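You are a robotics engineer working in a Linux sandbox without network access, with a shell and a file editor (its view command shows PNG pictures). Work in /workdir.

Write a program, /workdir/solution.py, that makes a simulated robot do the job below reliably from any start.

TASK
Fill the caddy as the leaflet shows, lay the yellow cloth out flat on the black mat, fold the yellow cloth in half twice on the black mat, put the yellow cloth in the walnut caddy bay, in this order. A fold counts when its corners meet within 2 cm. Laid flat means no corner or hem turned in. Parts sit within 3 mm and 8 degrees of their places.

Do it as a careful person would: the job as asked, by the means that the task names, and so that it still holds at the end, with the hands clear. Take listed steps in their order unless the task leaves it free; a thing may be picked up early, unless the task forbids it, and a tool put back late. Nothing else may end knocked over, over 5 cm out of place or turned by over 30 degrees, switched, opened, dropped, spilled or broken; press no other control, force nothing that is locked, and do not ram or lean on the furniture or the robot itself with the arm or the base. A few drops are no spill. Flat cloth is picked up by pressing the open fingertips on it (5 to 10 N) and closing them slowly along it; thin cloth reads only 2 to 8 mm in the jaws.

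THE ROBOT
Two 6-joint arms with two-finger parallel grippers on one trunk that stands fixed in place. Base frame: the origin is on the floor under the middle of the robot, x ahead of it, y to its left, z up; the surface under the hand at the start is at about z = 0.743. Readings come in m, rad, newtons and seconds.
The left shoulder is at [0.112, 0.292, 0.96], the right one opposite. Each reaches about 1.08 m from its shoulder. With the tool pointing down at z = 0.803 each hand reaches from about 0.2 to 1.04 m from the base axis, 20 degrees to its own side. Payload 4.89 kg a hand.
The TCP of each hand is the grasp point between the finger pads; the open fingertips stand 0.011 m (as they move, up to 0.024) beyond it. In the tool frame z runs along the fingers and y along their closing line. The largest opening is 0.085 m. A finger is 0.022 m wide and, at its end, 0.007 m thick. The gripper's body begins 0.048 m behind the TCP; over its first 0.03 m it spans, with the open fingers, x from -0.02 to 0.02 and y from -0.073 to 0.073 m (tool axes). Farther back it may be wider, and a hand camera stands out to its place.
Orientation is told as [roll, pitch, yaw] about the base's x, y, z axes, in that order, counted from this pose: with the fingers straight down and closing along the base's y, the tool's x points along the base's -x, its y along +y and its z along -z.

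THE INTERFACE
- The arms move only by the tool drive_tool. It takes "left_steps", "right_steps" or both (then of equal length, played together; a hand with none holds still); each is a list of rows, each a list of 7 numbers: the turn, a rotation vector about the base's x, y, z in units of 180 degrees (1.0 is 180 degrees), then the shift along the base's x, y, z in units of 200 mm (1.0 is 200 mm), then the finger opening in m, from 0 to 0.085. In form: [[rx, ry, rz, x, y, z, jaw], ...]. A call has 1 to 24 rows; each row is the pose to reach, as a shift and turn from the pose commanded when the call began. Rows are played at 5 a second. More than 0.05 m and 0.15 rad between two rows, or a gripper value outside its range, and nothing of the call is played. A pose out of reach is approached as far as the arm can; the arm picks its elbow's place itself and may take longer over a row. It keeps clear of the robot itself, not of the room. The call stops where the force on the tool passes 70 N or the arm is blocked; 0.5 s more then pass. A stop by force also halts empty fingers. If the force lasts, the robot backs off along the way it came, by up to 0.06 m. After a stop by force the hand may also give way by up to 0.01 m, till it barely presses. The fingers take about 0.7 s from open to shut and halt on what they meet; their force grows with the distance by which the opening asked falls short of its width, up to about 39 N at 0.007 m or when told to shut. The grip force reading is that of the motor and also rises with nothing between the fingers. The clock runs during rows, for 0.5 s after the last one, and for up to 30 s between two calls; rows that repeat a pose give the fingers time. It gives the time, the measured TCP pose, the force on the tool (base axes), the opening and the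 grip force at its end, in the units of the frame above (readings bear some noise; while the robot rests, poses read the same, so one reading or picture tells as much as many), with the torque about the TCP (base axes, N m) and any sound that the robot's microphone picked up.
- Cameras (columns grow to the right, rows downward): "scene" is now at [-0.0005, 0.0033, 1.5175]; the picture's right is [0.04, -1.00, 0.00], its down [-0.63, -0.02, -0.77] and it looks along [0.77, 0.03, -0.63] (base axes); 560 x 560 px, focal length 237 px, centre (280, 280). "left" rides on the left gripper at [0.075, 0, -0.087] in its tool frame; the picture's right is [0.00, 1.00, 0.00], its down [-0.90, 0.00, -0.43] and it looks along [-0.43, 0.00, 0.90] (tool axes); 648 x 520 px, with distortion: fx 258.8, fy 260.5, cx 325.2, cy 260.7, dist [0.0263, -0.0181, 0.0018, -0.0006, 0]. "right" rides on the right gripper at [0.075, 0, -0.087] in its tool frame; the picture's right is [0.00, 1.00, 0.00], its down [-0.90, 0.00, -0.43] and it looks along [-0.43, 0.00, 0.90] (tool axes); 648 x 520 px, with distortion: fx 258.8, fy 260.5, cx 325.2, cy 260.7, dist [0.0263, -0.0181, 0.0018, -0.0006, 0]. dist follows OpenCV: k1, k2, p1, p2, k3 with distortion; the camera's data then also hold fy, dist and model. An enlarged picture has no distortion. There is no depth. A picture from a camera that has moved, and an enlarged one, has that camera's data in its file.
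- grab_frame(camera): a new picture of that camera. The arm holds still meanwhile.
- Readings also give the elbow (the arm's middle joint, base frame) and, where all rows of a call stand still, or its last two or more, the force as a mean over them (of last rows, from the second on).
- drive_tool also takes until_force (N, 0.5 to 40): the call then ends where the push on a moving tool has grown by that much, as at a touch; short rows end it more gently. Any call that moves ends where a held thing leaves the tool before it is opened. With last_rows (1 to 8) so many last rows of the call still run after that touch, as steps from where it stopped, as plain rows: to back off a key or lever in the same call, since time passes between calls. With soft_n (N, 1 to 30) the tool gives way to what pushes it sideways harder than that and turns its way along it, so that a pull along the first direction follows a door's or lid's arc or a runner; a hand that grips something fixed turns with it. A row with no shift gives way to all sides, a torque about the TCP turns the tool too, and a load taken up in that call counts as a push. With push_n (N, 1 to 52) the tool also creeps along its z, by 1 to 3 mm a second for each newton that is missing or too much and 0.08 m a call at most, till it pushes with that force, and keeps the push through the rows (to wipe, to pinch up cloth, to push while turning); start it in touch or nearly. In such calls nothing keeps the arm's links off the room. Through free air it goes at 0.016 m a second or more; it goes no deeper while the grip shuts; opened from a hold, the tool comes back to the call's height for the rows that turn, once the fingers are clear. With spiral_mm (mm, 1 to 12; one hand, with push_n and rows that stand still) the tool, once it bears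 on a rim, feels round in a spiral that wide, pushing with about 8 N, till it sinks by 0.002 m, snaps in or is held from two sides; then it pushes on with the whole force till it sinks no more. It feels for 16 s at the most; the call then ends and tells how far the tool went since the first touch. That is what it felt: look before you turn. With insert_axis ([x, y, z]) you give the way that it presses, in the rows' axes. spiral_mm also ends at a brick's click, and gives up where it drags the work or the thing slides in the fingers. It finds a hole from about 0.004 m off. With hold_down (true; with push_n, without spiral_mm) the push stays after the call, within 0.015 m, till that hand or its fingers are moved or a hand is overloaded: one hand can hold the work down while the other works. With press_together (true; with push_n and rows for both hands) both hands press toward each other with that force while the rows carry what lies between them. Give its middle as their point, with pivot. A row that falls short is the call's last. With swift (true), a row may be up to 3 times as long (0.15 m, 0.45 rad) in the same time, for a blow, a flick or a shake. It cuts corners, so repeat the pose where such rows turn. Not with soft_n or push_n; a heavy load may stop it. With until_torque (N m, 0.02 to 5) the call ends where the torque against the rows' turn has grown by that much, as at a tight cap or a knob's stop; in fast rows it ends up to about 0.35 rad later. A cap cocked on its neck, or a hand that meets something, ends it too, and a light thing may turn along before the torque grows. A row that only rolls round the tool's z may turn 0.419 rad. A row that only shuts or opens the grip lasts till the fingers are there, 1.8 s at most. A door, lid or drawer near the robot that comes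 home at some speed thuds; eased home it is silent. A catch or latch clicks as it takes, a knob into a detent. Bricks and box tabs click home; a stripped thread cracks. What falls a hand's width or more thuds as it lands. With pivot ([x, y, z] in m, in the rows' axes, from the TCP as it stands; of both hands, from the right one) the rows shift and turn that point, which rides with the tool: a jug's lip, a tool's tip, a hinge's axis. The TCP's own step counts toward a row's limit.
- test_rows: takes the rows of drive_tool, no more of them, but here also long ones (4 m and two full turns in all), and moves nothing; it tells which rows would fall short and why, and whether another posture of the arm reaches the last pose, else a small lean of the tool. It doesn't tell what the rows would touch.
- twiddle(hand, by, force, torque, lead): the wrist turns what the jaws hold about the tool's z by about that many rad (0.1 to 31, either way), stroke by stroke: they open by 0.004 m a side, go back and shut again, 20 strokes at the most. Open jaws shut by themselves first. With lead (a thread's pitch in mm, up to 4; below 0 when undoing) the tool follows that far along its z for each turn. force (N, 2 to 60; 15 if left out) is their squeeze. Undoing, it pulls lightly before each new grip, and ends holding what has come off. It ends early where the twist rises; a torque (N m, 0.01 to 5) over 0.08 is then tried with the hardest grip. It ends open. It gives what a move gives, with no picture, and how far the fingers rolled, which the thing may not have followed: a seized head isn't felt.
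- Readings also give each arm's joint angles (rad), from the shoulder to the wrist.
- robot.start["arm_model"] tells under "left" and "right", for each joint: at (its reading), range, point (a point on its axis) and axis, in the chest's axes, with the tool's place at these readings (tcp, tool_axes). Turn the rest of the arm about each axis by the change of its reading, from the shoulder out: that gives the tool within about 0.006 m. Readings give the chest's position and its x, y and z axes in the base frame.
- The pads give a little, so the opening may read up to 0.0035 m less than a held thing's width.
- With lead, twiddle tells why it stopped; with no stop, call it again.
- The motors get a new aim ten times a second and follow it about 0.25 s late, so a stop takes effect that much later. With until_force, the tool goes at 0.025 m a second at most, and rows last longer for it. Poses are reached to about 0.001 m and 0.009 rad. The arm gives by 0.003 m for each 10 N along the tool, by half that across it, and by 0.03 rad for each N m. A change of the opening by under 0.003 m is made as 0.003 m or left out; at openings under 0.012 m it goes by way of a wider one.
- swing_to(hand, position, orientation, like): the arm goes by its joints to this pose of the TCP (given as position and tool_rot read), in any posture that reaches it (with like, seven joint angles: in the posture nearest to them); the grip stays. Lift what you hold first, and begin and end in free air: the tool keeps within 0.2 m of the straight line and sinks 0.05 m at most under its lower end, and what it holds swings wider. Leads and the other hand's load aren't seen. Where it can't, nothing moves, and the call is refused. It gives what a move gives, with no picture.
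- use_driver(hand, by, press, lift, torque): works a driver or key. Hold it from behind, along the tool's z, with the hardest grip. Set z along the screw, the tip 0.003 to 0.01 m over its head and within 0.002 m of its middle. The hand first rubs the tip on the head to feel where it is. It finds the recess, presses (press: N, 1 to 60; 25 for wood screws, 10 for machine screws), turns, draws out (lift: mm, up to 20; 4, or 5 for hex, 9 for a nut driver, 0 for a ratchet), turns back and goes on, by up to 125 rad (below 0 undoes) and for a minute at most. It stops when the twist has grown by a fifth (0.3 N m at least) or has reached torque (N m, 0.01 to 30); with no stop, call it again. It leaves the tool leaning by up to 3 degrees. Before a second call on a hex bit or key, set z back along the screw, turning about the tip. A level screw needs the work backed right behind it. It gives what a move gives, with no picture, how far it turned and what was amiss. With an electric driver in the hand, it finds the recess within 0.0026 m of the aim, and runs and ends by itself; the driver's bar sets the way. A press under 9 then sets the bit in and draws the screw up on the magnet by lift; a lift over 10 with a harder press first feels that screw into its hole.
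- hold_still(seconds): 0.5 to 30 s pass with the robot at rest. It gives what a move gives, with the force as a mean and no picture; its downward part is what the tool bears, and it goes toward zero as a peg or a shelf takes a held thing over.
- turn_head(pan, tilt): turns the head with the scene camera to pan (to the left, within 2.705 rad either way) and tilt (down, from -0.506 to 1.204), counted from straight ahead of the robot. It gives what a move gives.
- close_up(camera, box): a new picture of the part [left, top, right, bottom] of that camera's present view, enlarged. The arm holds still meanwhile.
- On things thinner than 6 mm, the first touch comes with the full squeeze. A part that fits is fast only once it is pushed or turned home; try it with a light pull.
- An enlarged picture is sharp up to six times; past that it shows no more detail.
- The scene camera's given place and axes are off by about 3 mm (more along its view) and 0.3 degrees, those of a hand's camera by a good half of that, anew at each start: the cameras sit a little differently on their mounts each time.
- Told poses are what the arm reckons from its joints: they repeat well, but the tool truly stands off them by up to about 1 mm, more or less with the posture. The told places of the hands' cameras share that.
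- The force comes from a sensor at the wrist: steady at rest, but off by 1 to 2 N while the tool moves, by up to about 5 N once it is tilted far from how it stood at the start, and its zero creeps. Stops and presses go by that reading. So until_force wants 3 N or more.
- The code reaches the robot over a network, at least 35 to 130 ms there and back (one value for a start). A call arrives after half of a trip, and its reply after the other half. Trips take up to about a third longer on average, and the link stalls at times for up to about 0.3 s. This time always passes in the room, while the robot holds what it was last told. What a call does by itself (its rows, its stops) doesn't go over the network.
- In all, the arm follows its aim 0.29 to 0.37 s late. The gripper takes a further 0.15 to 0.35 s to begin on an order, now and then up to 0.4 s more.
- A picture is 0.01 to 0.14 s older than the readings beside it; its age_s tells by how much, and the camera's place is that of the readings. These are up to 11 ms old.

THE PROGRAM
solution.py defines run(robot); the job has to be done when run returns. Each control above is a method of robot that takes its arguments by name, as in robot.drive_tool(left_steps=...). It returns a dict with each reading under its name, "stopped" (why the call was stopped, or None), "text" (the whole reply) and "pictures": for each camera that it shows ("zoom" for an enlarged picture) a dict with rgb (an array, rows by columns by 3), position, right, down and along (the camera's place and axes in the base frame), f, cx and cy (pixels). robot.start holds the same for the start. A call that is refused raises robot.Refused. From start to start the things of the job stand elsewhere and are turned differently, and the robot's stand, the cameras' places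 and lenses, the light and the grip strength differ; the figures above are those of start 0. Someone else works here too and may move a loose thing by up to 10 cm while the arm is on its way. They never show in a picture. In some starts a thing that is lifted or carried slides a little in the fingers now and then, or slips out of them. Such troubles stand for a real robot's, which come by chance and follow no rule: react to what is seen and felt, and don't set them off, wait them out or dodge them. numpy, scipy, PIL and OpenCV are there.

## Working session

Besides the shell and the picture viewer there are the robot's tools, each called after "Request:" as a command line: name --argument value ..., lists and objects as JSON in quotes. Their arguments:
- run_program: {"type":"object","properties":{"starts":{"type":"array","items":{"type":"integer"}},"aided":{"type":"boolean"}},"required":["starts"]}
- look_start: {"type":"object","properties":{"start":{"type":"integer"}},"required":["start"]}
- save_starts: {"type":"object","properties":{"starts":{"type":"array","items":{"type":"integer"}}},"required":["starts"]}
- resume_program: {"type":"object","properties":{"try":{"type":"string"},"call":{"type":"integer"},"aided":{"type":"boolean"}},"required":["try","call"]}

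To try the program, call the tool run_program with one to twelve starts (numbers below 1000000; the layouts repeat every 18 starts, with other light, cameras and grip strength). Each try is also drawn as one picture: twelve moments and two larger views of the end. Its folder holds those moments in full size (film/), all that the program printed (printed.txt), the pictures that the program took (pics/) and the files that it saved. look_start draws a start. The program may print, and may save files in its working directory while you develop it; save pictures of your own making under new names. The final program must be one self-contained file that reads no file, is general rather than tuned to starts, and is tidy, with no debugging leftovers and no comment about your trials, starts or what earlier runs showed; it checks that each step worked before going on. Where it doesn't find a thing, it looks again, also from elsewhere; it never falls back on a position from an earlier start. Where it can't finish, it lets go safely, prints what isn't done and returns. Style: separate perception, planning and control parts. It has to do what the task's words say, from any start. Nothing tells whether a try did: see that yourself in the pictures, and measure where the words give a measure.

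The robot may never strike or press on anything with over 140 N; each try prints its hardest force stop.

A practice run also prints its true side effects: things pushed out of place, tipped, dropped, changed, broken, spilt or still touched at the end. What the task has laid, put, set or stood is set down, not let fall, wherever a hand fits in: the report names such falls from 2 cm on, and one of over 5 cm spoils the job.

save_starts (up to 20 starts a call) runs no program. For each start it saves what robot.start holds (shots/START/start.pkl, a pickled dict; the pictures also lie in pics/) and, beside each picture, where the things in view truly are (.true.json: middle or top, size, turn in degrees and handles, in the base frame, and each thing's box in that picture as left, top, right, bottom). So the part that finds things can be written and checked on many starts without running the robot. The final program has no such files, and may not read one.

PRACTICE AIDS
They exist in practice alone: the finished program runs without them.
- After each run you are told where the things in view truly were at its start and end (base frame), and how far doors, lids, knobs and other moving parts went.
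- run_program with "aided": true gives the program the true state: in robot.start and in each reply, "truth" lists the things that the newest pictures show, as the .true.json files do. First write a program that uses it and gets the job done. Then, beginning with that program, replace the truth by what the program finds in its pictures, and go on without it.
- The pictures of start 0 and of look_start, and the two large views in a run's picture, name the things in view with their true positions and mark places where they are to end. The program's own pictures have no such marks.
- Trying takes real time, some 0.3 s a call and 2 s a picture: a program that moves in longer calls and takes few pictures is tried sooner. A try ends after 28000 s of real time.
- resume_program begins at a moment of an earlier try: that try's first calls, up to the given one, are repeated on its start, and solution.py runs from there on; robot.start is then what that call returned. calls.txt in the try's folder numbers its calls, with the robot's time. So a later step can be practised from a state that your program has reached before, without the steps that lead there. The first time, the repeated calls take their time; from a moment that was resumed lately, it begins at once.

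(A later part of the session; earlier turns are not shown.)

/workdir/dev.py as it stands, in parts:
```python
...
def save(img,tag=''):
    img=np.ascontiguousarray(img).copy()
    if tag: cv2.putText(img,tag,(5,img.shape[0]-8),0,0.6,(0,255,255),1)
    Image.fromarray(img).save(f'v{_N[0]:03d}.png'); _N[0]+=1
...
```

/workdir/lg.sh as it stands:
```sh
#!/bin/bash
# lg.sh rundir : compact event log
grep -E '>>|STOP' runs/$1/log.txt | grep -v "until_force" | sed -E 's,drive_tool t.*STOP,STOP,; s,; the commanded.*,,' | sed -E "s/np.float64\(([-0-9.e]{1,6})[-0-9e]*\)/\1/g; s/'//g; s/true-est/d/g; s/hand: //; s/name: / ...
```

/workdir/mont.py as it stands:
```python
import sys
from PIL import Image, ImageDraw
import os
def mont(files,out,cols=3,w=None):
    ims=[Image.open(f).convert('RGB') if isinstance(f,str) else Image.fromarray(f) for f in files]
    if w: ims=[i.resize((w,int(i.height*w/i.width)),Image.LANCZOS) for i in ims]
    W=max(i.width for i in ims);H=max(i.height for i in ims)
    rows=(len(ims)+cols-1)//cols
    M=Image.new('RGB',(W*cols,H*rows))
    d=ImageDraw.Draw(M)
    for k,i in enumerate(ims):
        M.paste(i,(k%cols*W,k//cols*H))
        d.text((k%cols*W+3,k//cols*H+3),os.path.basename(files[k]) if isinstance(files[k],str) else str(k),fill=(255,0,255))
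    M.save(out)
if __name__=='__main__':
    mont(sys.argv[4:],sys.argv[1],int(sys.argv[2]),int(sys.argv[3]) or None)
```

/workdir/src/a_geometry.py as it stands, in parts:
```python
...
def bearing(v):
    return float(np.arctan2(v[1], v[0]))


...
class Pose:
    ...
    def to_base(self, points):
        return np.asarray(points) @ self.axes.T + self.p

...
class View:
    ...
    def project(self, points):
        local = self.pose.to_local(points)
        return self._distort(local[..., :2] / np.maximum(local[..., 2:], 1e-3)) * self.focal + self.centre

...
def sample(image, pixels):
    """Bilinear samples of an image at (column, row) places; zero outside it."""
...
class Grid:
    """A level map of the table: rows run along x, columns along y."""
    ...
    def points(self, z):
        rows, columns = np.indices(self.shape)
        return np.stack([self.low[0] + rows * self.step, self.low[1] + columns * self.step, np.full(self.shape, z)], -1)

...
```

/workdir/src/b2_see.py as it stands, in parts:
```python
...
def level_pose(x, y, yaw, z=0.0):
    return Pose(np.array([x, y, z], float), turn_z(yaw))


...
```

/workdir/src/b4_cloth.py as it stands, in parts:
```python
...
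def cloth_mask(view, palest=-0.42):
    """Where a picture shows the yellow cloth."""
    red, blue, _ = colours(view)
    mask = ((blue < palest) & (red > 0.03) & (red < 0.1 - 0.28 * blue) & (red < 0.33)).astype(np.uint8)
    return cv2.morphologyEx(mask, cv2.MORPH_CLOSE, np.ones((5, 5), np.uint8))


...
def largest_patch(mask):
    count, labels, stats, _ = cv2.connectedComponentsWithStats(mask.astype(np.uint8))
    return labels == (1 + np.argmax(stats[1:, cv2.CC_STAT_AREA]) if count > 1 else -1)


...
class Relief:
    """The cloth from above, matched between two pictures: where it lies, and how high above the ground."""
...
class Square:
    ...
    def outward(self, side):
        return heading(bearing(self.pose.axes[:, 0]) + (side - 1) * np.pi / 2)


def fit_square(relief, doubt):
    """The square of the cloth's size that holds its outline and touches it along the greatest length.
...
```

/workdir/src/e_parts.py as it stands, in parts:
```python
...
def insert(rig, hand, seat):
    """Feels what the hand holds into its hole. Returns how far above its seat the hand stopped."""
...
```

View /workdir/pics/m.png

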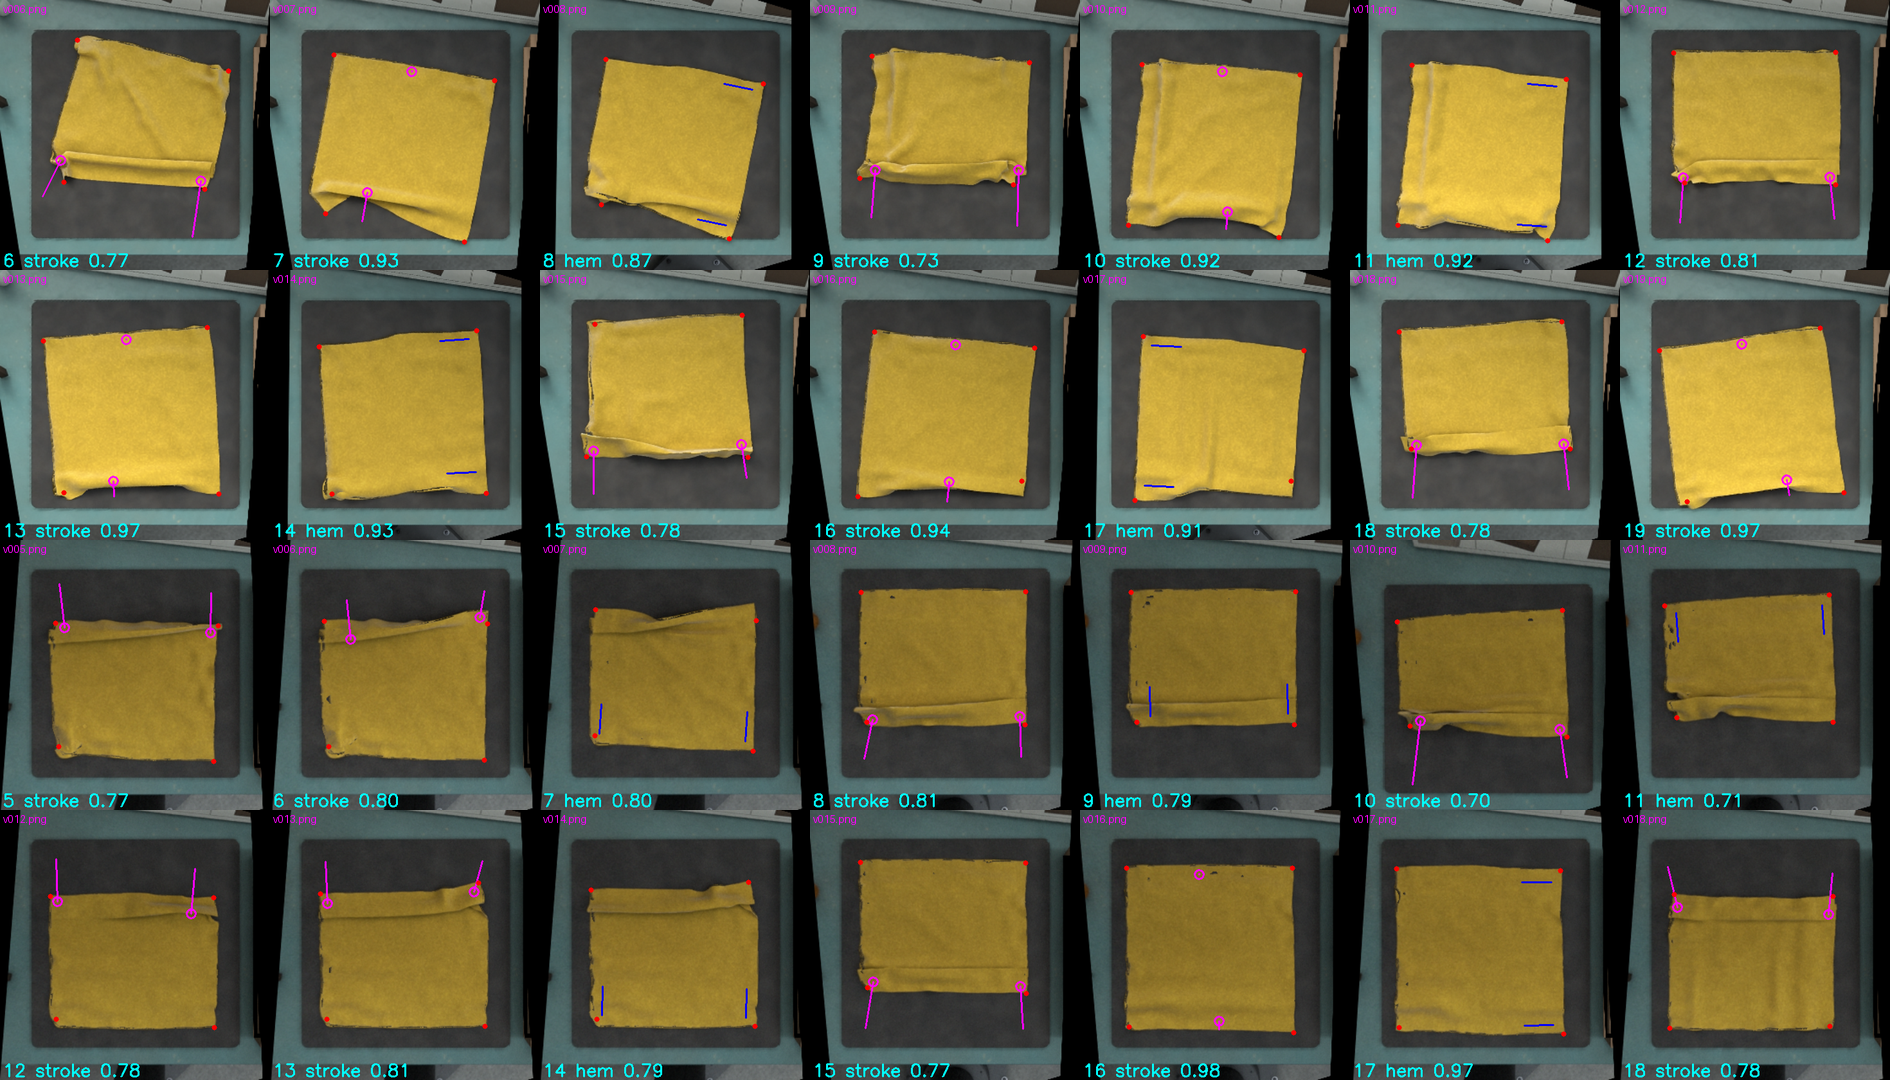

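```bash
cd /workdir && cat > t_band.py <<'EOF'
from dev import *
rows=[]
for f in sys.argv[1:]:
    views,c,half,b,cl=pickle.load(open(glob.glob('runs/'+f.replace(':','/n0')+'*.pkl')[0],'rb'))
    r=Relief(views,b,c,half); sq=fit_square(r,np.zeros(2)); side=np.argmax(np.sort(sq.gaps,axis=1)[:,14:].mean(1)); o=sq.outward(side)
    fr=level_pose(*r.middle,bearing(o)); e=np.percentile((r.outline-r.middle)@o,95)
    P=fr.to_base(Grid((e-0.08,-0.17),(e+0.02,0.17),0.0005).points(0.0)); h=r.at(r.height,P[...,:2]); P[...,2]=MAT_Z+np.where(h>0,h,0.004)
    im=sample(r.views[0].rgb,r.views[0].project(P))[::-1,::-1]
    im=np.clip(im*1.3,0,255).astype(np.uint8)
    hc=cv2.applyColorMap(np.clip(h/0.02*255,0,255).astype(np.uint8),cv2.COLORMAP_TURBO)[::-1,::-1,::-1]*(h>0)[::-1,::-1,None]
    im=np.ascontiguousarray(np.hstack([im,hc])); cv2.putText(im,f,(4,16),0,0.55,(0,255,255),1); rows.append(im[:200,:1360])
Image.fromarray(np.vstack(rows)).save('pics/m.png')
EOF
python3 t_band.py 065_start1:12 065_start1:13 065_start1:18 065_start17:12 065_start17:15 064_start0:03; grep -A4 "stretched" runs/065_start1/log.txt | grep drive | tail -4 | cut -c1-250
```

```text
#254 drive_tool real 6.4 t=608.4 {} | left n=9 [0.9257, 0.0897, 1.0356] [0.269, -0.063, -1.578] w=0.0023 g=2.6 F=[-0.4, 0.4, -0.3] | right n=9 [0.9267, -0.1602, 1.0334] [-0.197, -0.028, 1.574] w=0.0019 g=6.6 F=[0.1, 0.0, -0.1]
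#255 drive_tool real 9.8 t=612.3 {} | left n=16 [0.6955, 0.0899, 0.819] [-0.502, -0.003, -1.573] w=0.0023 g=2.5 F=[0.0, -1.5, -0.1] | right n=16 [0.695, -0.1607, 0.8165] [0.494, 0.003, 1.573] w=0.0019 g=6.9 F=[1.3, 1.5, 1.1]
#256 drive_tool real 4.6 t=614.2 {} | left n=6 [0.71, 0.0898, 0.7752] [-0.502, -0.003, -1.573] w=0.0023 g=3.1 F=[-0.2, -1.8, 0.4] | right n=6 [0.7103, -0.1607, 0.7744] [0.494, 0.003, 1.573] w=0.0019 g=6.3 F=[2.5, 1.5, 6.0]
#257 drive_tool real 6.9 t=617.1 {} | left n=3 [0.7099, 0.0897, 0.7757] [-0.502, -0.003, -1.573] w=0.0426 g=0.2 F=[-1.1, -2.2, 1.8] | right n=3 [0.7106, -0.1605, 0.7754] [0.496, 0.003, 1.573] w=0.0422 g=0.1 F=[-0.1, 0.7, 2.6]
```

View /workdir/pics/m.png

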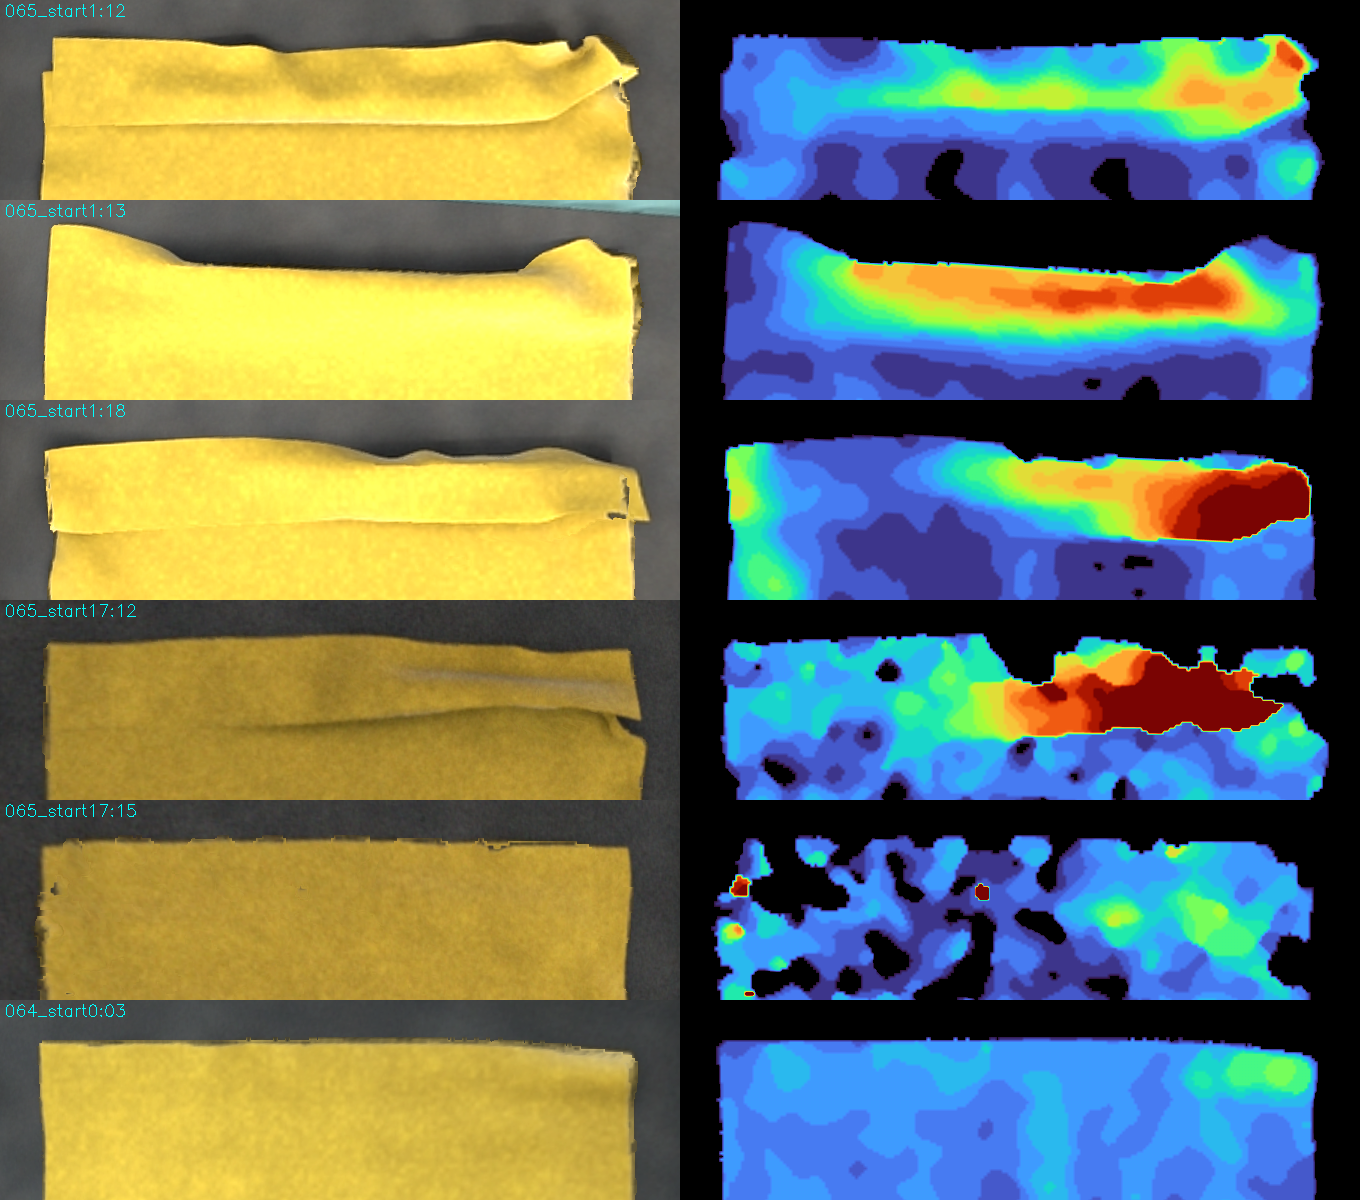

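```bash
cd /workdir && python3 mont.py pics/m.png 8 240 $(ls runs/065_start7/v0{03,04,05,06,07,08,10,11,12,13,14,15,16,17,18,19}.png runs/065_start9/v0{04,05,06,07,08,09,10,11,12,13,14,15,16,17,18,19}.png runs/065_start11/v0{04,05,06,07,08,09,10,11,12,13,14,15,16,17,18,19}.png)
```

```text
(no output)
```

View /workdir/pics/m.png

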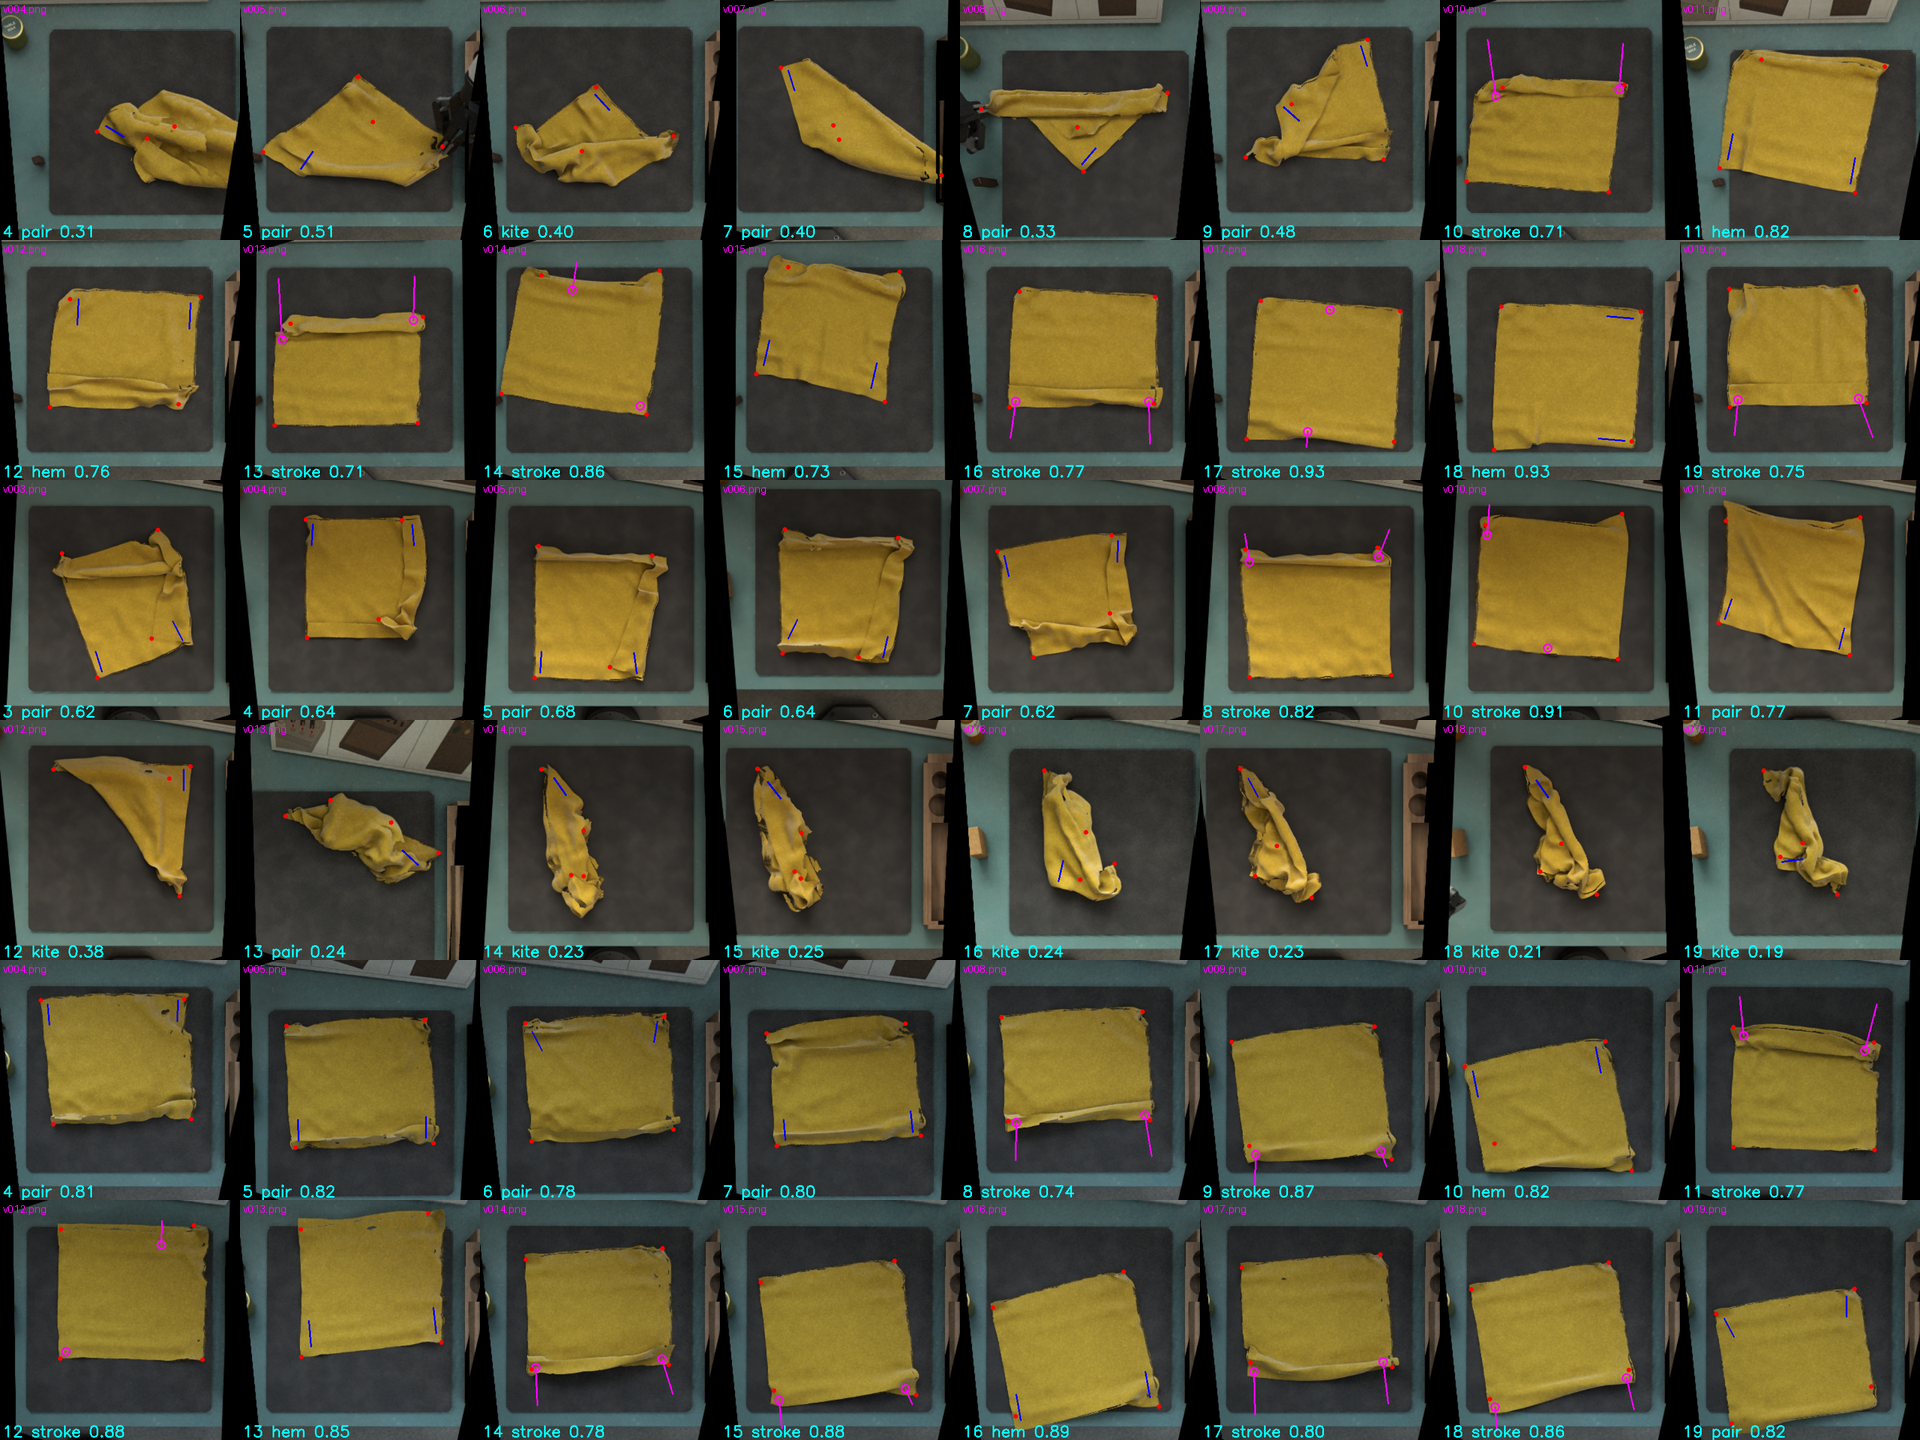

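```bash
cd /workdir && grep -B1 "until_force': 25" runs/065_start17/log.txt | grep -v '^--' | sed -E 's/drive_tool real [0-9.]+ //; s/\{[^}]*\}//; s/w=0.0 //g; s/: the force.*//' | cut -c1-230; grep -A22 ">> 11 pair" runs/065_start7/log.txt | grep -E ">>|STOP" | cut -c1-200; grep -E ">> (1[2-9]|pinch|stretched)" runs/065_start7/log.txt | tail -18 | sed 's/np.float64//g' | cut -c1-150
```

```text
#100 t=220.9  | left n=3 [0.5951, 0.0907, 0.7715] [0.002, 0.007, -1.452] g=29.0 F=[0.3, 0.4, 0.3] | right n=3 [0.5867, -0.1705, 0.7722] [0.0, -0.002, -1.588] g=26.4 F=[0.0, 0.2, 0.8]
#101 t=222.9  | left n=21 [0.6003, 0.0914, 0.768] [0.002, 0.007, -1.452] g=28.9 F=[1.0, 0.3, 2.4] | right n=21 [0.5912, -0.1706, 0.7687] [0.002, -0.002, -1.59] g=26.7 F=[1.9, -0.5, 3.6] STOP stopped in row 8 (right hand)
#111 t=247.2  | left n=3 [0.5753, 0.061, 0.7705] [-0.004, -0.002, -1.469] g=28.8 F=[0.0, 0.8, 0.4] | right n=3 [0.6125, -0.169, 0.771] [-0.003, 0.004, -1.722] g=28.5 F=[0.2, -0.1, 0.9]
#112 t=249.8  | left n=19 [0.5962, 0.0626, 0.7686] [-0.007, -0.004, -1.468] g=28.5 F=[0.7, 0.3, 1.5] | right n=19 [0.6277, -0.1707, 0.7688] [-0.005, 0.004, -1.722] g=29.3 F=[1.7, -1.2, 3.8] STOP stopped in row 11 (right hand)
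#136 t=306.4  | left n=3 [0.4321, 0.0926, 0.7695] [0.002, -0.002, -1.771] g=26.6 F=[0.5, 0.4, 0.9] | right n=3 [0.4389, -0.1687, 0.7697] [-0.005, -0.003, 1.609] g=28.0 F=[0.5, 0.5, 0.4]
#137 t=307.9  | left n=20 [0.4326, 0.0927, 0.7688] [0.002, 0.0, -1.769] g=26.7 F=[0.7, 0.1, 0.9] | right n=20 [0.4389, -0.1686, 0.7693] [-0.005, -0.002, 1.609] g=28.2 F=[0.1, 0.1, 2.1] STOP stopped in row 5 (left hand)
#156 t=355.2  | left n=4 [0.4578, 0.0844, 0.7704] [-0.002, 0.003, -1.693] g=28.7 F=[0.1, 1.1, 1.1] | right n=4 [0.4423, -0.1646, 0.7699] [-0.002, -0.007, 1.716] g=28.9 F=[0.8, 0.1, 1.0]
#157 t=356.8  | left n=24 [0.4576, 0.0843, 0.7698] [-0.002, 0.003, -1.693] g=29.1 F=[-0.4, 0.4, 1.2] | right n=24 [0.4419, -0.1646, 0.7696] [-0.002, -0.005, 1.716] g=28.9 F=[0.1, -0.2, 3.5] STOP stopped in row 6 (right hand)
#180 t=414.9  | left n=4 [0.5882, 0.1019, 0.7693] [0.002, 0.005, -1.536] g=29.1 F=[-0.4, 0.4, 0.6] | right n=4 [0.5665, -0.1353, 0.7694] [0.003, 0.0, 1.486] g=29.1 F=[0.7, 0.3, 1.4]
#181 t=417.1  | left n=22 [0.6, 0.1029, 0.7681] [-0.004, 0.002, -1.536] g=28.7 F=[1.9, 0.9, 4.5] | right n=22 [0.5778, -0.1364, 0.7696] [0.002, 0.0, 1.484] g=29.2 F=[1.4, -0.6, 3.1] STOP stopped in row 9 (left hand)
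#190 t=437.3  | left n=2 [0.5836, 0.1017, 0.771] [-0.002, -0.002, -1.527] g=28.2 F=[-0.3, 1.1, 0.5] | right n=2 [0.6045, -0.1581, 0.7714] [-0.002, 0.002, -1.829] g=27.1 F=[0.9, 0.0, 1.0]
#191 t=439.5  | left n=21 [0.5937, 0.1022, 0.7682] [-0.002, -0.002, -1.527] g=29.0 F=[-0.3, 0.4, 1.3] | right n=21 [0.6119, -0.1598, 0.7687] [-0.002, 0.002, -1.829] g=27.5 F=[1.0, -0.6, 1.9] STOP stopped in row 9 (right hand)
#215 t=501.6  | left n=3 [0.4455, 0.0914, 0.77] [-0.004, -0.002, -1.74] g=29.1 F=[0.3, 1.1, 0.2] | right n=3 [0.4386, -0.1705, 0.7702] [-0.007, 0.003, 1.628] g=27.0 F=[0.4, -0.2, 1.3]
#216 t=506.7  | left n=22 [0.3677, 0.1038, 0.768] [0.007, -0.004, -1.74] g=29.0 F=[6.0, -1.8, 8.9] | right n=22 [0.3649, -0.1745, 0.7683] [-0.014, 0.0, 1.628] g=26.9 F=[5.4, 1.3, 8.1]
#224 t=524.4  | left n=2 [0.3763, -0.043, 0.772] [0.002, 0.004, -1.562] g=28.9 F=[0.1, 0.7, 0.3] | right n=2 [0.6377, -0.0082, 0.772] [0.0, 0.0, 1.602] g=24.3 F=[0.9, 0.2, 1.0]
#225 t=526.7  | left n=8 [0.3649, -0.0435, 0.7678] [0.011, 0.002, -1.562] g=29.1 F=[6.1, 1.6, 8.9] | right n=8 [0.6379, -0.0083, 0.7688] [0.002, 0.0, 1.602] g=24.2 F=[-3.8, -1.4, 11.0]
#250 t=586.7  | left n=2 [0.5777, 0.1014, 0.7689] [-0.003, -0.004, -1.341] g=27.6 F=[-1.7, 0.6, 4.2] | right n=2 [0.5661, -0.1664, 0.7704] [-0.003, -0.005, -1.669] g=28.5 F=[0.9, 0.1, 1.6]
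#251 t=589.2  | left n=20 [0.5954, 0.106, 0.7681] [-0.007, -0.003, -1.339] g=27.1 F=[0.9, 2.2, 4.9] | right n=20 [0.585, -0.1674, 0.7694] [-0.003, -0.005, -1.669] g=28.8 F=[0.7, 0.4, 1.9] STOP stopped in row 10 (left hand)
#261 t=613.1  | left n=2 [0.6021, 0.0957, 0.771] [-0.002, -0.002, -1.431] g=27.1 F=[-0.4, 0.6, 0.6] | right n=2 [0.5964, -0.1622, 0.7717] [-0.005, 0.003, -1.718] g=26.2 F=[0.9, 0.1, 1.3]
#262 t=615.4  | left n=18 [0.6146, 0.0971, 0.7679] [-0.005, -0.002, -1.429] g=27.7 F=[0.4, 1.2, 2.8] | right n=18 [0.6099, -0.1649, 0.7686] [-0.007, 0.003, -1.719] g=25.7 F=[2.3, -1.8, 5.3] STOP stopped in row 9 (right hand)
>> 11 pair 0.77 [] {'cost': np.float64(6.4)}  @ 186
>> pinch {'w': [('left', 0.0057, np.float64(2.6), np.float64(2.0)), ('right', 0.0068, np.float64(4.1), np.float64(3.6))]}
#191 drive_tool real 7.9 t=469.4 {} | left n=8 [0.7107, 0.0817, 1.0484] [0.004, -0.002, -1.627] w=0.0 g=19.7 F=[0.0, -0.2, -0.3] | right n=8 [0.711, -0.149, 1.0476] [0.008, 0.002, 1.588] w=0.0023 g=27
>> stretched {'span': 0.221, 'w': [0.0, 0.0023], 'way': -1}
>> 12 kite 0.38 [] {'cost': None}  @ 202
>> stretched {'span': 0.221, 'w': [0.0, 0.0023], 'way': -1}
>> 12 kite 0.38 [] {'cost': None}  @ 202
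>> pinch {'w': [('right', 0.0057, (4.0), (2.5))]}
>> 13 pair 0.24 [] {'cost': (13.0)}  @ 216
>> pinch {'w': [('left', 0.0076, (2.2), (10.3))]}
>> stretched {'span': 0.162, 'w': [0.0023, 0.0], 'way': 1}
>> 14 kite 0.23 [] {'cost': None}  @ 228
>> pinch {'w': [('left', 0.0068, (3.5), (8.5))]}
>> 15 kite 0.25 [] {'cost': None}  @ 240
>> pinch {'w': [('right', 0.0072, (6.4), (11.2))]}
>> 16 kite 0.24 [] {'cost': None}  @ 254
>> pinch {'w': [('left', 0.0057, (4.1), (8.1))]}
>> 17 kite 0.23 [] {'cost': None}  @ 267
>> pinch {'w': [('right', 0.008, (5.4), (7.9))]}
>> 18 kite 0.21 [] {'cost': None}  @ 277
>> pinch {'w': [('right', 0.0057, (5.0), (10.2))]}
>> 19 kite 0.19 [] {'cost': None}  @ 291
>> pinch {'w': [('left', 0.0076, (5.4), (6.8))]}
```

```bash
cd /workdir && for s in 7 1 17; do grep -A1 -B1 ">> pinch" runs/065_start$s/log.txt | grep -v '^--' | sed -E 's/drive_tool real [0-9.]+ //; s/\[[-0-9., ]*\] \[[-0-9., ]*\] w/w/g; s/: the .*//' | grep -v '>>' | cut -c1-170 | head -$((s==7?40:6)); echo; done; ./lg.sh 065_start7 | grep -c STOP
```

```text
#31 t=57.9 {'push_n': 7} | right n=13 w=0.0011 g=23.3 F=[0.8, 0.5, 7.2]
#32 t=59.1 {} | right n=2 w=0.0011 g=22.8 F=[0.0, -0.2, -0.5]
#41 t=88.0 {'push_n': 7} | left n=13 w=0.008 g=5.1 F=[0.6, 0.0, 7.1]
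#42 t=89.8 {} | left n=2 w=0.0019 g=23.7 F=[0.4, -0.3, 0.1]
#58 t=132.6 {'push_n': 7} | right n=13 w=0.0061 g=5.5 F=[1.0, 0.8, 7.1]
#59 t=134.4 {} | right n=2 w=0.0019 g=28.0 F=[-0.2, 0.1, -0.6]
#77 t=179.3 {'push_n': 7} | left n=13 w=0.0019 g=27.0 F=[-0.7, -1.7, 6.1] | right n=13 w=0.0019 g=27.5 F=[-1.3, -0.2, 6.8]
#78 t=180.5 {} | left n=2 w=0.0019 g=28.2 F=[0.3, 0.0, -0.1] | right n=2 w=0.0019 g=27.4 F=[-0.1, 0.0, -0.4]
#95 t=225.9 {'push_n': 7} | left n=13 w=0.0023 g=24.8 F=[-1.2, 0.0, 7.6] | right n=13 w=0.0049 g=3.9 F=[3.0, 0.1, 8.0]
#96 t=227.7 {} | left n=2 w=0.0019 g=24.1 F=[-0.1, -0.4, 0.0] | right n=2 w=0.0019 g=27.7 F=[-0.2, 0.4, -0.7]
#113 t=272.6 {'push_n': 7} | left n=13 w=0.0019 g=28.3 F=[-0.4, 0.8, 7.7] | right n=13 w=0.0076 g=3.8 F=[-1.6, 0.0, 7.0]
#114 t=273.7 {} | left n=2 w=0.0019 g=27.7 F=[0.3, -0.3, -0.7] | right n=2 w=0.0 g=13.8 F=[0.3, 0.2, -0.1] STOP stopped in row 2 (right hand)
#124 t=304.4 {'push_n': 7} | left n=13 w=0.0019 g=27.8 F=[0.0, 0.6, 6.8] | right n=13 w=0.0053 g=4.8 F=[2.1, 0.1, 6.8]
#125 t=306.2 {} | left n=2 w=0.0019 g=27.6 F=[-0.1, -0.4, -0.3] | right n=2 w=0.0019 g=28.1 F=[0.4, -0.1, -0.5]
#142 t=347.4 {'push_n': 7} | left n=13 w=0.0019 g=28.2 F=[-0.5, 0.8, 8.3] | right n=13 w=0.0087 g=21.8 F=[1.3, -0.2, 6.9]
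#143 t=348.6 {} | left n=2 w=0.0019 g=28.2 F=[-0.2, -0.4, -0.6] | right n=2 w=0.0084 g=20.9 F=[0.2, 0.6, -0.2]
#189 t=465.1 {'push_n': 7} | left n=13 w=0.0057 g=2.8 F=[-2.3, 0.3, 8.4] | right n=13 w=0.0068 g=5.6 F=[2.0, 0.2, 6.1]
#190 t=466.9 {} | left n=2 w=0.0019 g=27.4 F=[-0.2, -0.6, -0.3] | right n=2 w=0.0023 g=28.3 F=[0.5, 0.5, -0.7]
#205 t=506.7 {'push_n': 7} | right n=13 w=0.0057 g=3.3 F=[0.1, -0.2, 7.1]
#206 t=508.5 {} | right n=2 w=0.0019 g=28.1 F=[-0.1, 0.6, -0.7]
#219 t=538.1 {'push_n': 7} | left n=13 w=0.0076 g=23.7 F=[-0.6, -1.5, 6.7]
#220 t=539.2 {} | left n=2 w=0.0068 g=22.3 F=[-0.3, -0.6, -1.1]
#232 t=575.9 {'push_n': 7} | left n=13 w=0.0068 g=3.3 F=[2.2, 2.4, 6.3]
#233 t=577.7 {} | left n=2 w=0.0019 g=26.2 F=[5.6, 4.0, -2.9]
#243 t=604.3 {'push_n': 7} | right n=13 w=0.0072 g=25.4 F=[0.5, 3.1, 8.0]
#244 t=606.6 {} | right n=2 w=0.0027 g=28.1 F=[15.4, 11.9, -12.6]
#257 t=648.7 {'push_n': 7} | left n=13 w=0.0057 g=3.2 F=[-1.7, 1.4, 7.2]
#258 t=650.5 {} | left n=2 w=0.0015 g=27.7 F=[-0.3, -0.4, -0.9]
#270 t=691.3 {'push_n': 7} | right n=13 w=0.008 g=10.9 F=[9.3, 3.5, 6.0]
#271 t=692.5 {} | right n=2 w=0.0 g=16.0 F=[0.0, -0.2, 0.0] STOP stopped in row 2 (right hand)
#280 t=721.0 {'push_n': 7} | right n=13 w=0.0057 g=4.2 F=[-1.8, -0.5, 7.1]
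#281 t=722.8 {} | right n=2 w=0.0019 g=27.7 F=[1.9, 0.5, -1.5]
#294 t=766.3 {'push_n': 7} | left n=13 w=0.0076 g=12.3 F=[1.2, -2.1, 7.9]
#295 t=768.1 {} | left n=2 w=0.0027 g=27.4 F=[-0.3, -0.5, -0.6]

#30 t=55.0 {'push_n': 7} | left n=13 w=0.0076 g=2.2 F=[1.0, 0.0, 6.9]
#31 t=56.7 {} | left n=2 w=0.0023 g=17.1 F=[0.0, 0.0, -0.6]
#44 t=91.0 {'push_n': 7} | right n=13 w=0.008 g=2.1 F=[-0.4, -0.2, 6.8]
#45 t=92.7 {} | right n=2 w=0.0019 g=14.6 F=[0.3, 0.1, -0.1]
#61 t=130.5 {'push_n': 7} | left n=13 w=0.0099 g=19.6 F=[3.0, 0.8, 5.7]
#62 t=131.6 {} | left n=2 w=0.008 g=14.9 F=[-0.1, 0.1, -0.5]

#31 t=60.9 {'push_n': 7} | right n=13 w=0.0048 g=8.2 F=[0.2, 1.7, 7.3]
#32 t=62.0 {} | right n=2 w=0.0044 g=5.6 F=[0.4, 0.2, -0.2]
#51 t=99.9 {'push_n': 7} | left n=13 w=0.0019 g=35.9 F=[0.5, 0.6, 6.2]
#52 t=101.0 {} | left n=2 w=0.0019 g=35.2 F=[-0.3, 0.0, -0.3]
#64 t=136.3 {'push_n': 7} | right n=13 w=0.0019 g=35.9 F=[-1.0, -0.3, 6.2]
#65 t=137.4 {} | right n=2 w=0.0019 g=34.5 F=[0.1, 0.3, 0.5]

7
```

```bash
cd /workdir && sed -n '/>> 12 kite/,/>> 16 kite/p' runs/065_start7/log.txt | grep -v close_up | sed -E 's/drive_tool real [0-9.]+ //; s/\] \[[-0-9., ]*\] w/] w/g; s/: the .*//; s/np.float64//g' | cut -c1-200 | grep -v "w=0.08"; python3 - <<'EOF'
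import pickle,glob,sys
sys.path.insert(0,'/workdir')
from dev import *
import dev
sys.modules['__main__'].__dict__.update(dev.__dict__)
ims=[]
for k in (13,14,15,17):
    views,c,half,b,cl=pickle.load(open(glob.glob(f'/workdir/runs/065_start7/n0{k}*.pkl')[0],'rb'))
    print(k,np.round(cl['own_corners'],3).tolist())
    v=views[0]; m=cloth_mask(v); ys,xs=np.nonzero(largest_patch(m)); y0,x0=int(ys.mean())-170,int(xs.mean())-220
    ims.append(np.pad(v.rgb,((200,200),(250,250),(0,0)))[y0+200:y0+540,x0+250:x0+690])
Image.fromarray(np.hstack(ims)).save('/workdir/pics/m.png')
EOF
```

```text
>> 12 kite 0.38 [] {'cost': None}  @ 202
#203 t=496.2 {} | right n=11 [0.8307, -0.1619, 0.7939] w=0.0422 g=0.1 F=[0.5, 0.0, -0.2]
#204 t=497.4 {} | right n=2 [0.8307, -0.1617, 0.7731] w=0.0422 g=0.0 F=[0.3, 0.0, 0.2]
#205 t=506.7 {'push_n': 7} | right n=13 [0.8317, -0.1614, 0.769] w=0.0057 g=3.3 F=[0.1, -0.2, 7.1]
>> pinch {'w': [('right', 0.0057, (4.0), (2.5))]}
#206 t=508.5 {} | right n=2 [0.8303, -0.1619, 0.7956] w=0.0019 g=28.1 F=[-0.1, 0.6, -0.7]
#207 t=510.9 {} | right n=19 [0.8204, -0.1277, 1.0781] w=0.0 g=22.1 F=[0.3, 0.0, -0.5] STOP stopped in row 9 (right hand)
#208 t=516.4 {} | right n=24 [0.6116, -0.2344, 0.8371] w=0.0 g=21.8 F=[-0.5, 0.4, 0.1]
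>> 13 pair 0.24 [] {'cost': (13.0)}  @ 216
#217 t=531.8 {} | left n=10 [0.7637, -0.1716, 0.8227] w=0.0422 g=0.0 F=[0.5, -0.2, 0.2]
#218 t=533.6 {} | left n=5 [0.7635, -0.1716, 0.7738] w=0.0426 g=0.0 F=[-0.4, -0.4, 0.1]
#219 t=538.1 {'push_n': 7} | left n=13 [0.7642, -0.1728, 0.7677] w=0.0076 g=23.7 F=[-0.6, -1.5, 6.7]
>> pinch {'w': [('left', 0.0076, (2.2), (10.3))]}
#220 t=539.2 {} | left n=2 [0.7643, -0.1717, 0.793] w=0.0068 g=22.3 F=[-0.3, -0.6, -1.1]
#221 t=543.5 {} | left n=13 [0.7109, 0.0461, 1.0515] w=0.0023 g=10.0 F=[1.1, -0.7, -1.8] | right n=13 [0.7112, -0.1164, 1.0516] w=0.0 g=21.3 F=[-0.2, -0.1, -0.3]
>> stretched {'span': 0.162, 'w': [0.0023, 0.0], 'way': 1}
#222 t=546.5 {} | left n=3 [0.7106, 0.0457, 1.0522] w=0.0426 g=0.0 F=[0.1, -0.6, -0.4] | right n=3 [0.711, -0.1155, 1.0518] w=0.0422 g=0.0 F=[0.1, -0.1, 0.1]
#223 t=548.7 {} | left n=3 [0.7108, 0.0469, 1.122] w=0.0426 g=0.1 F=[-0.2, -0.5, 0.1] | right n=3 [0.7113, -0.1153, 1.1219] w=0.0422 g=0.0 F=[0.0, 0.0, -0.4]
#224 t=551.9 {} | left n=12 [0.4791, 0.499, 1.0607] w=0.0426 g=0.0 F=[-0.1, -1.0, 0.1]
>> 14 kite 0.23 [] {'cost': None}  @ 228
#230 t=565.2 {} | left n=18 [0.818, 0.0443, 0.7999] w=0.0426 g=0.0 F=[0.1, -0.6, 0.2]
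#231 t=566.5 {} | left n=3 [0.8183, 0.0444, 0.7729] w=0.0426 g=0.1 F=[0.0, -0.4, 0.1]
#232 t=575.9 {'push_n': 7} | left n=13 [0.8201, 0.0456, 0.7685] w=0.0068 g=3.3 F=[2.2, 2.4, 6.3]
>> pinch {'w': [('left', 0.0068, (3.5), (8.5))]}
#233 t=577.7 {} | left n=2 [0.8198, 0.0467, 0.7929] w=0.0019 g=26.2 F=[5.6, 4.0, -2.9]
#234 t=579.1 {} | left n=21 [0.8174, 0.0451, 0.9411] w=0.0 g=15.2 F=[0.1, -0.5, -0.6] STOP stopped in row 4 (left hand)
#235 t=584.6 {} | left n=24 [0.6401, 0.0982, 0.8889] w=0.0 g=15.3 F=[0.1, -0.6, 0.0]
#236 t=586.0 {} | left n=3 [0.6107, 0.1657, 0.8365] w=0.0 g=15.4 F=[0.2, -0.4, 0.1]
>> 15 kite 0.25 [] {'cost': None}  @ 240
#241 t=599.0 {} | right n=23 [0.8154, 0.0516, 0.8108] w=0.0426 g=0.0 F=[-0.2, 0.1, 0.8]
#242 t=600.5 {} | right n=4 [0.8158, 0.052, 0.7734] w=0.0426 g=0.2 F=[0.0, 0.1, 0.7]
#243 t=604.3 {'push_n': 7} | right n=13 [0.8158, 0.0533, 0.7714] w=0.0072 g=25.4 F=[0.5, 3.1, 8.0]
>> pinch {'w': [('right', 0.0072, (6.4), (11.2))]}
#244 t=606.6 {} | right n=2 [0.8189, 0.0556, 0.7915] w=0.0027 g=28.1 F=[15.4, 11.9, -12.6]
#245 t=608.7 {} | left n=3 [0.6108, 0.1657, 0.8368] w=0.0426 g=0.1 F=[-0.1, -0.7, 0.0]
#246 t=610.9 {} | left n=3 [0.6102, 0.1656, 0.9068] w=0.0426 g=0.0 F=[-0.2, -0.4, -0.3]
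#247 t=613.9 {} | left n=10 [0.4799, 0.5002, 1.0599] w=0.0426 g=0.0 F=[0.2, -0.6, 0.0]
#248 t=615.4 {} | right n=24 [0.8129, 0.0512, 0.9736] w=0.0 g=22.3 F=[0.7, 0.3, -0.8] STOP stopped in row 5 (right hand)
#249 t=621.0 {} | right n=24 [0.7571, 0.0892, 1.1216] w=0.0 g=22.8 F=[0.6, 1.0, -0.3]
#250 t=625.7 {} | right n=20 [0.6108, -0.2348, 0.8371] w=0.0 g=22.7 F=[0.3, 0.3, -0.3]
>> 16 kite 0.24 [] {'cost': None}  @ 254
13 [[0.848, 0.077, 0.744], [0.835, -0.134, 0.745], [0.774, -0.229, 0.748], [0.88, -0.013, 0.744]]
14 [[0.852, 0.082, 0.744], [0.638, -0.002, 0.75], [0.641, 0.023, 0.789], [0.73, -0.002, 0.744]]
15 [[0.858, 0.085, 0.744], [0.639, -0.001, 0.748], [0.653, 0.011, 0.788], [0.73, -0.002, 0.744]]
17 [[0.858, 0.08, 0.751], [0.643, 0.05, 0.765], [0.6, -0.063, 0.744], [0.704, 0.007, 0.744]]
```

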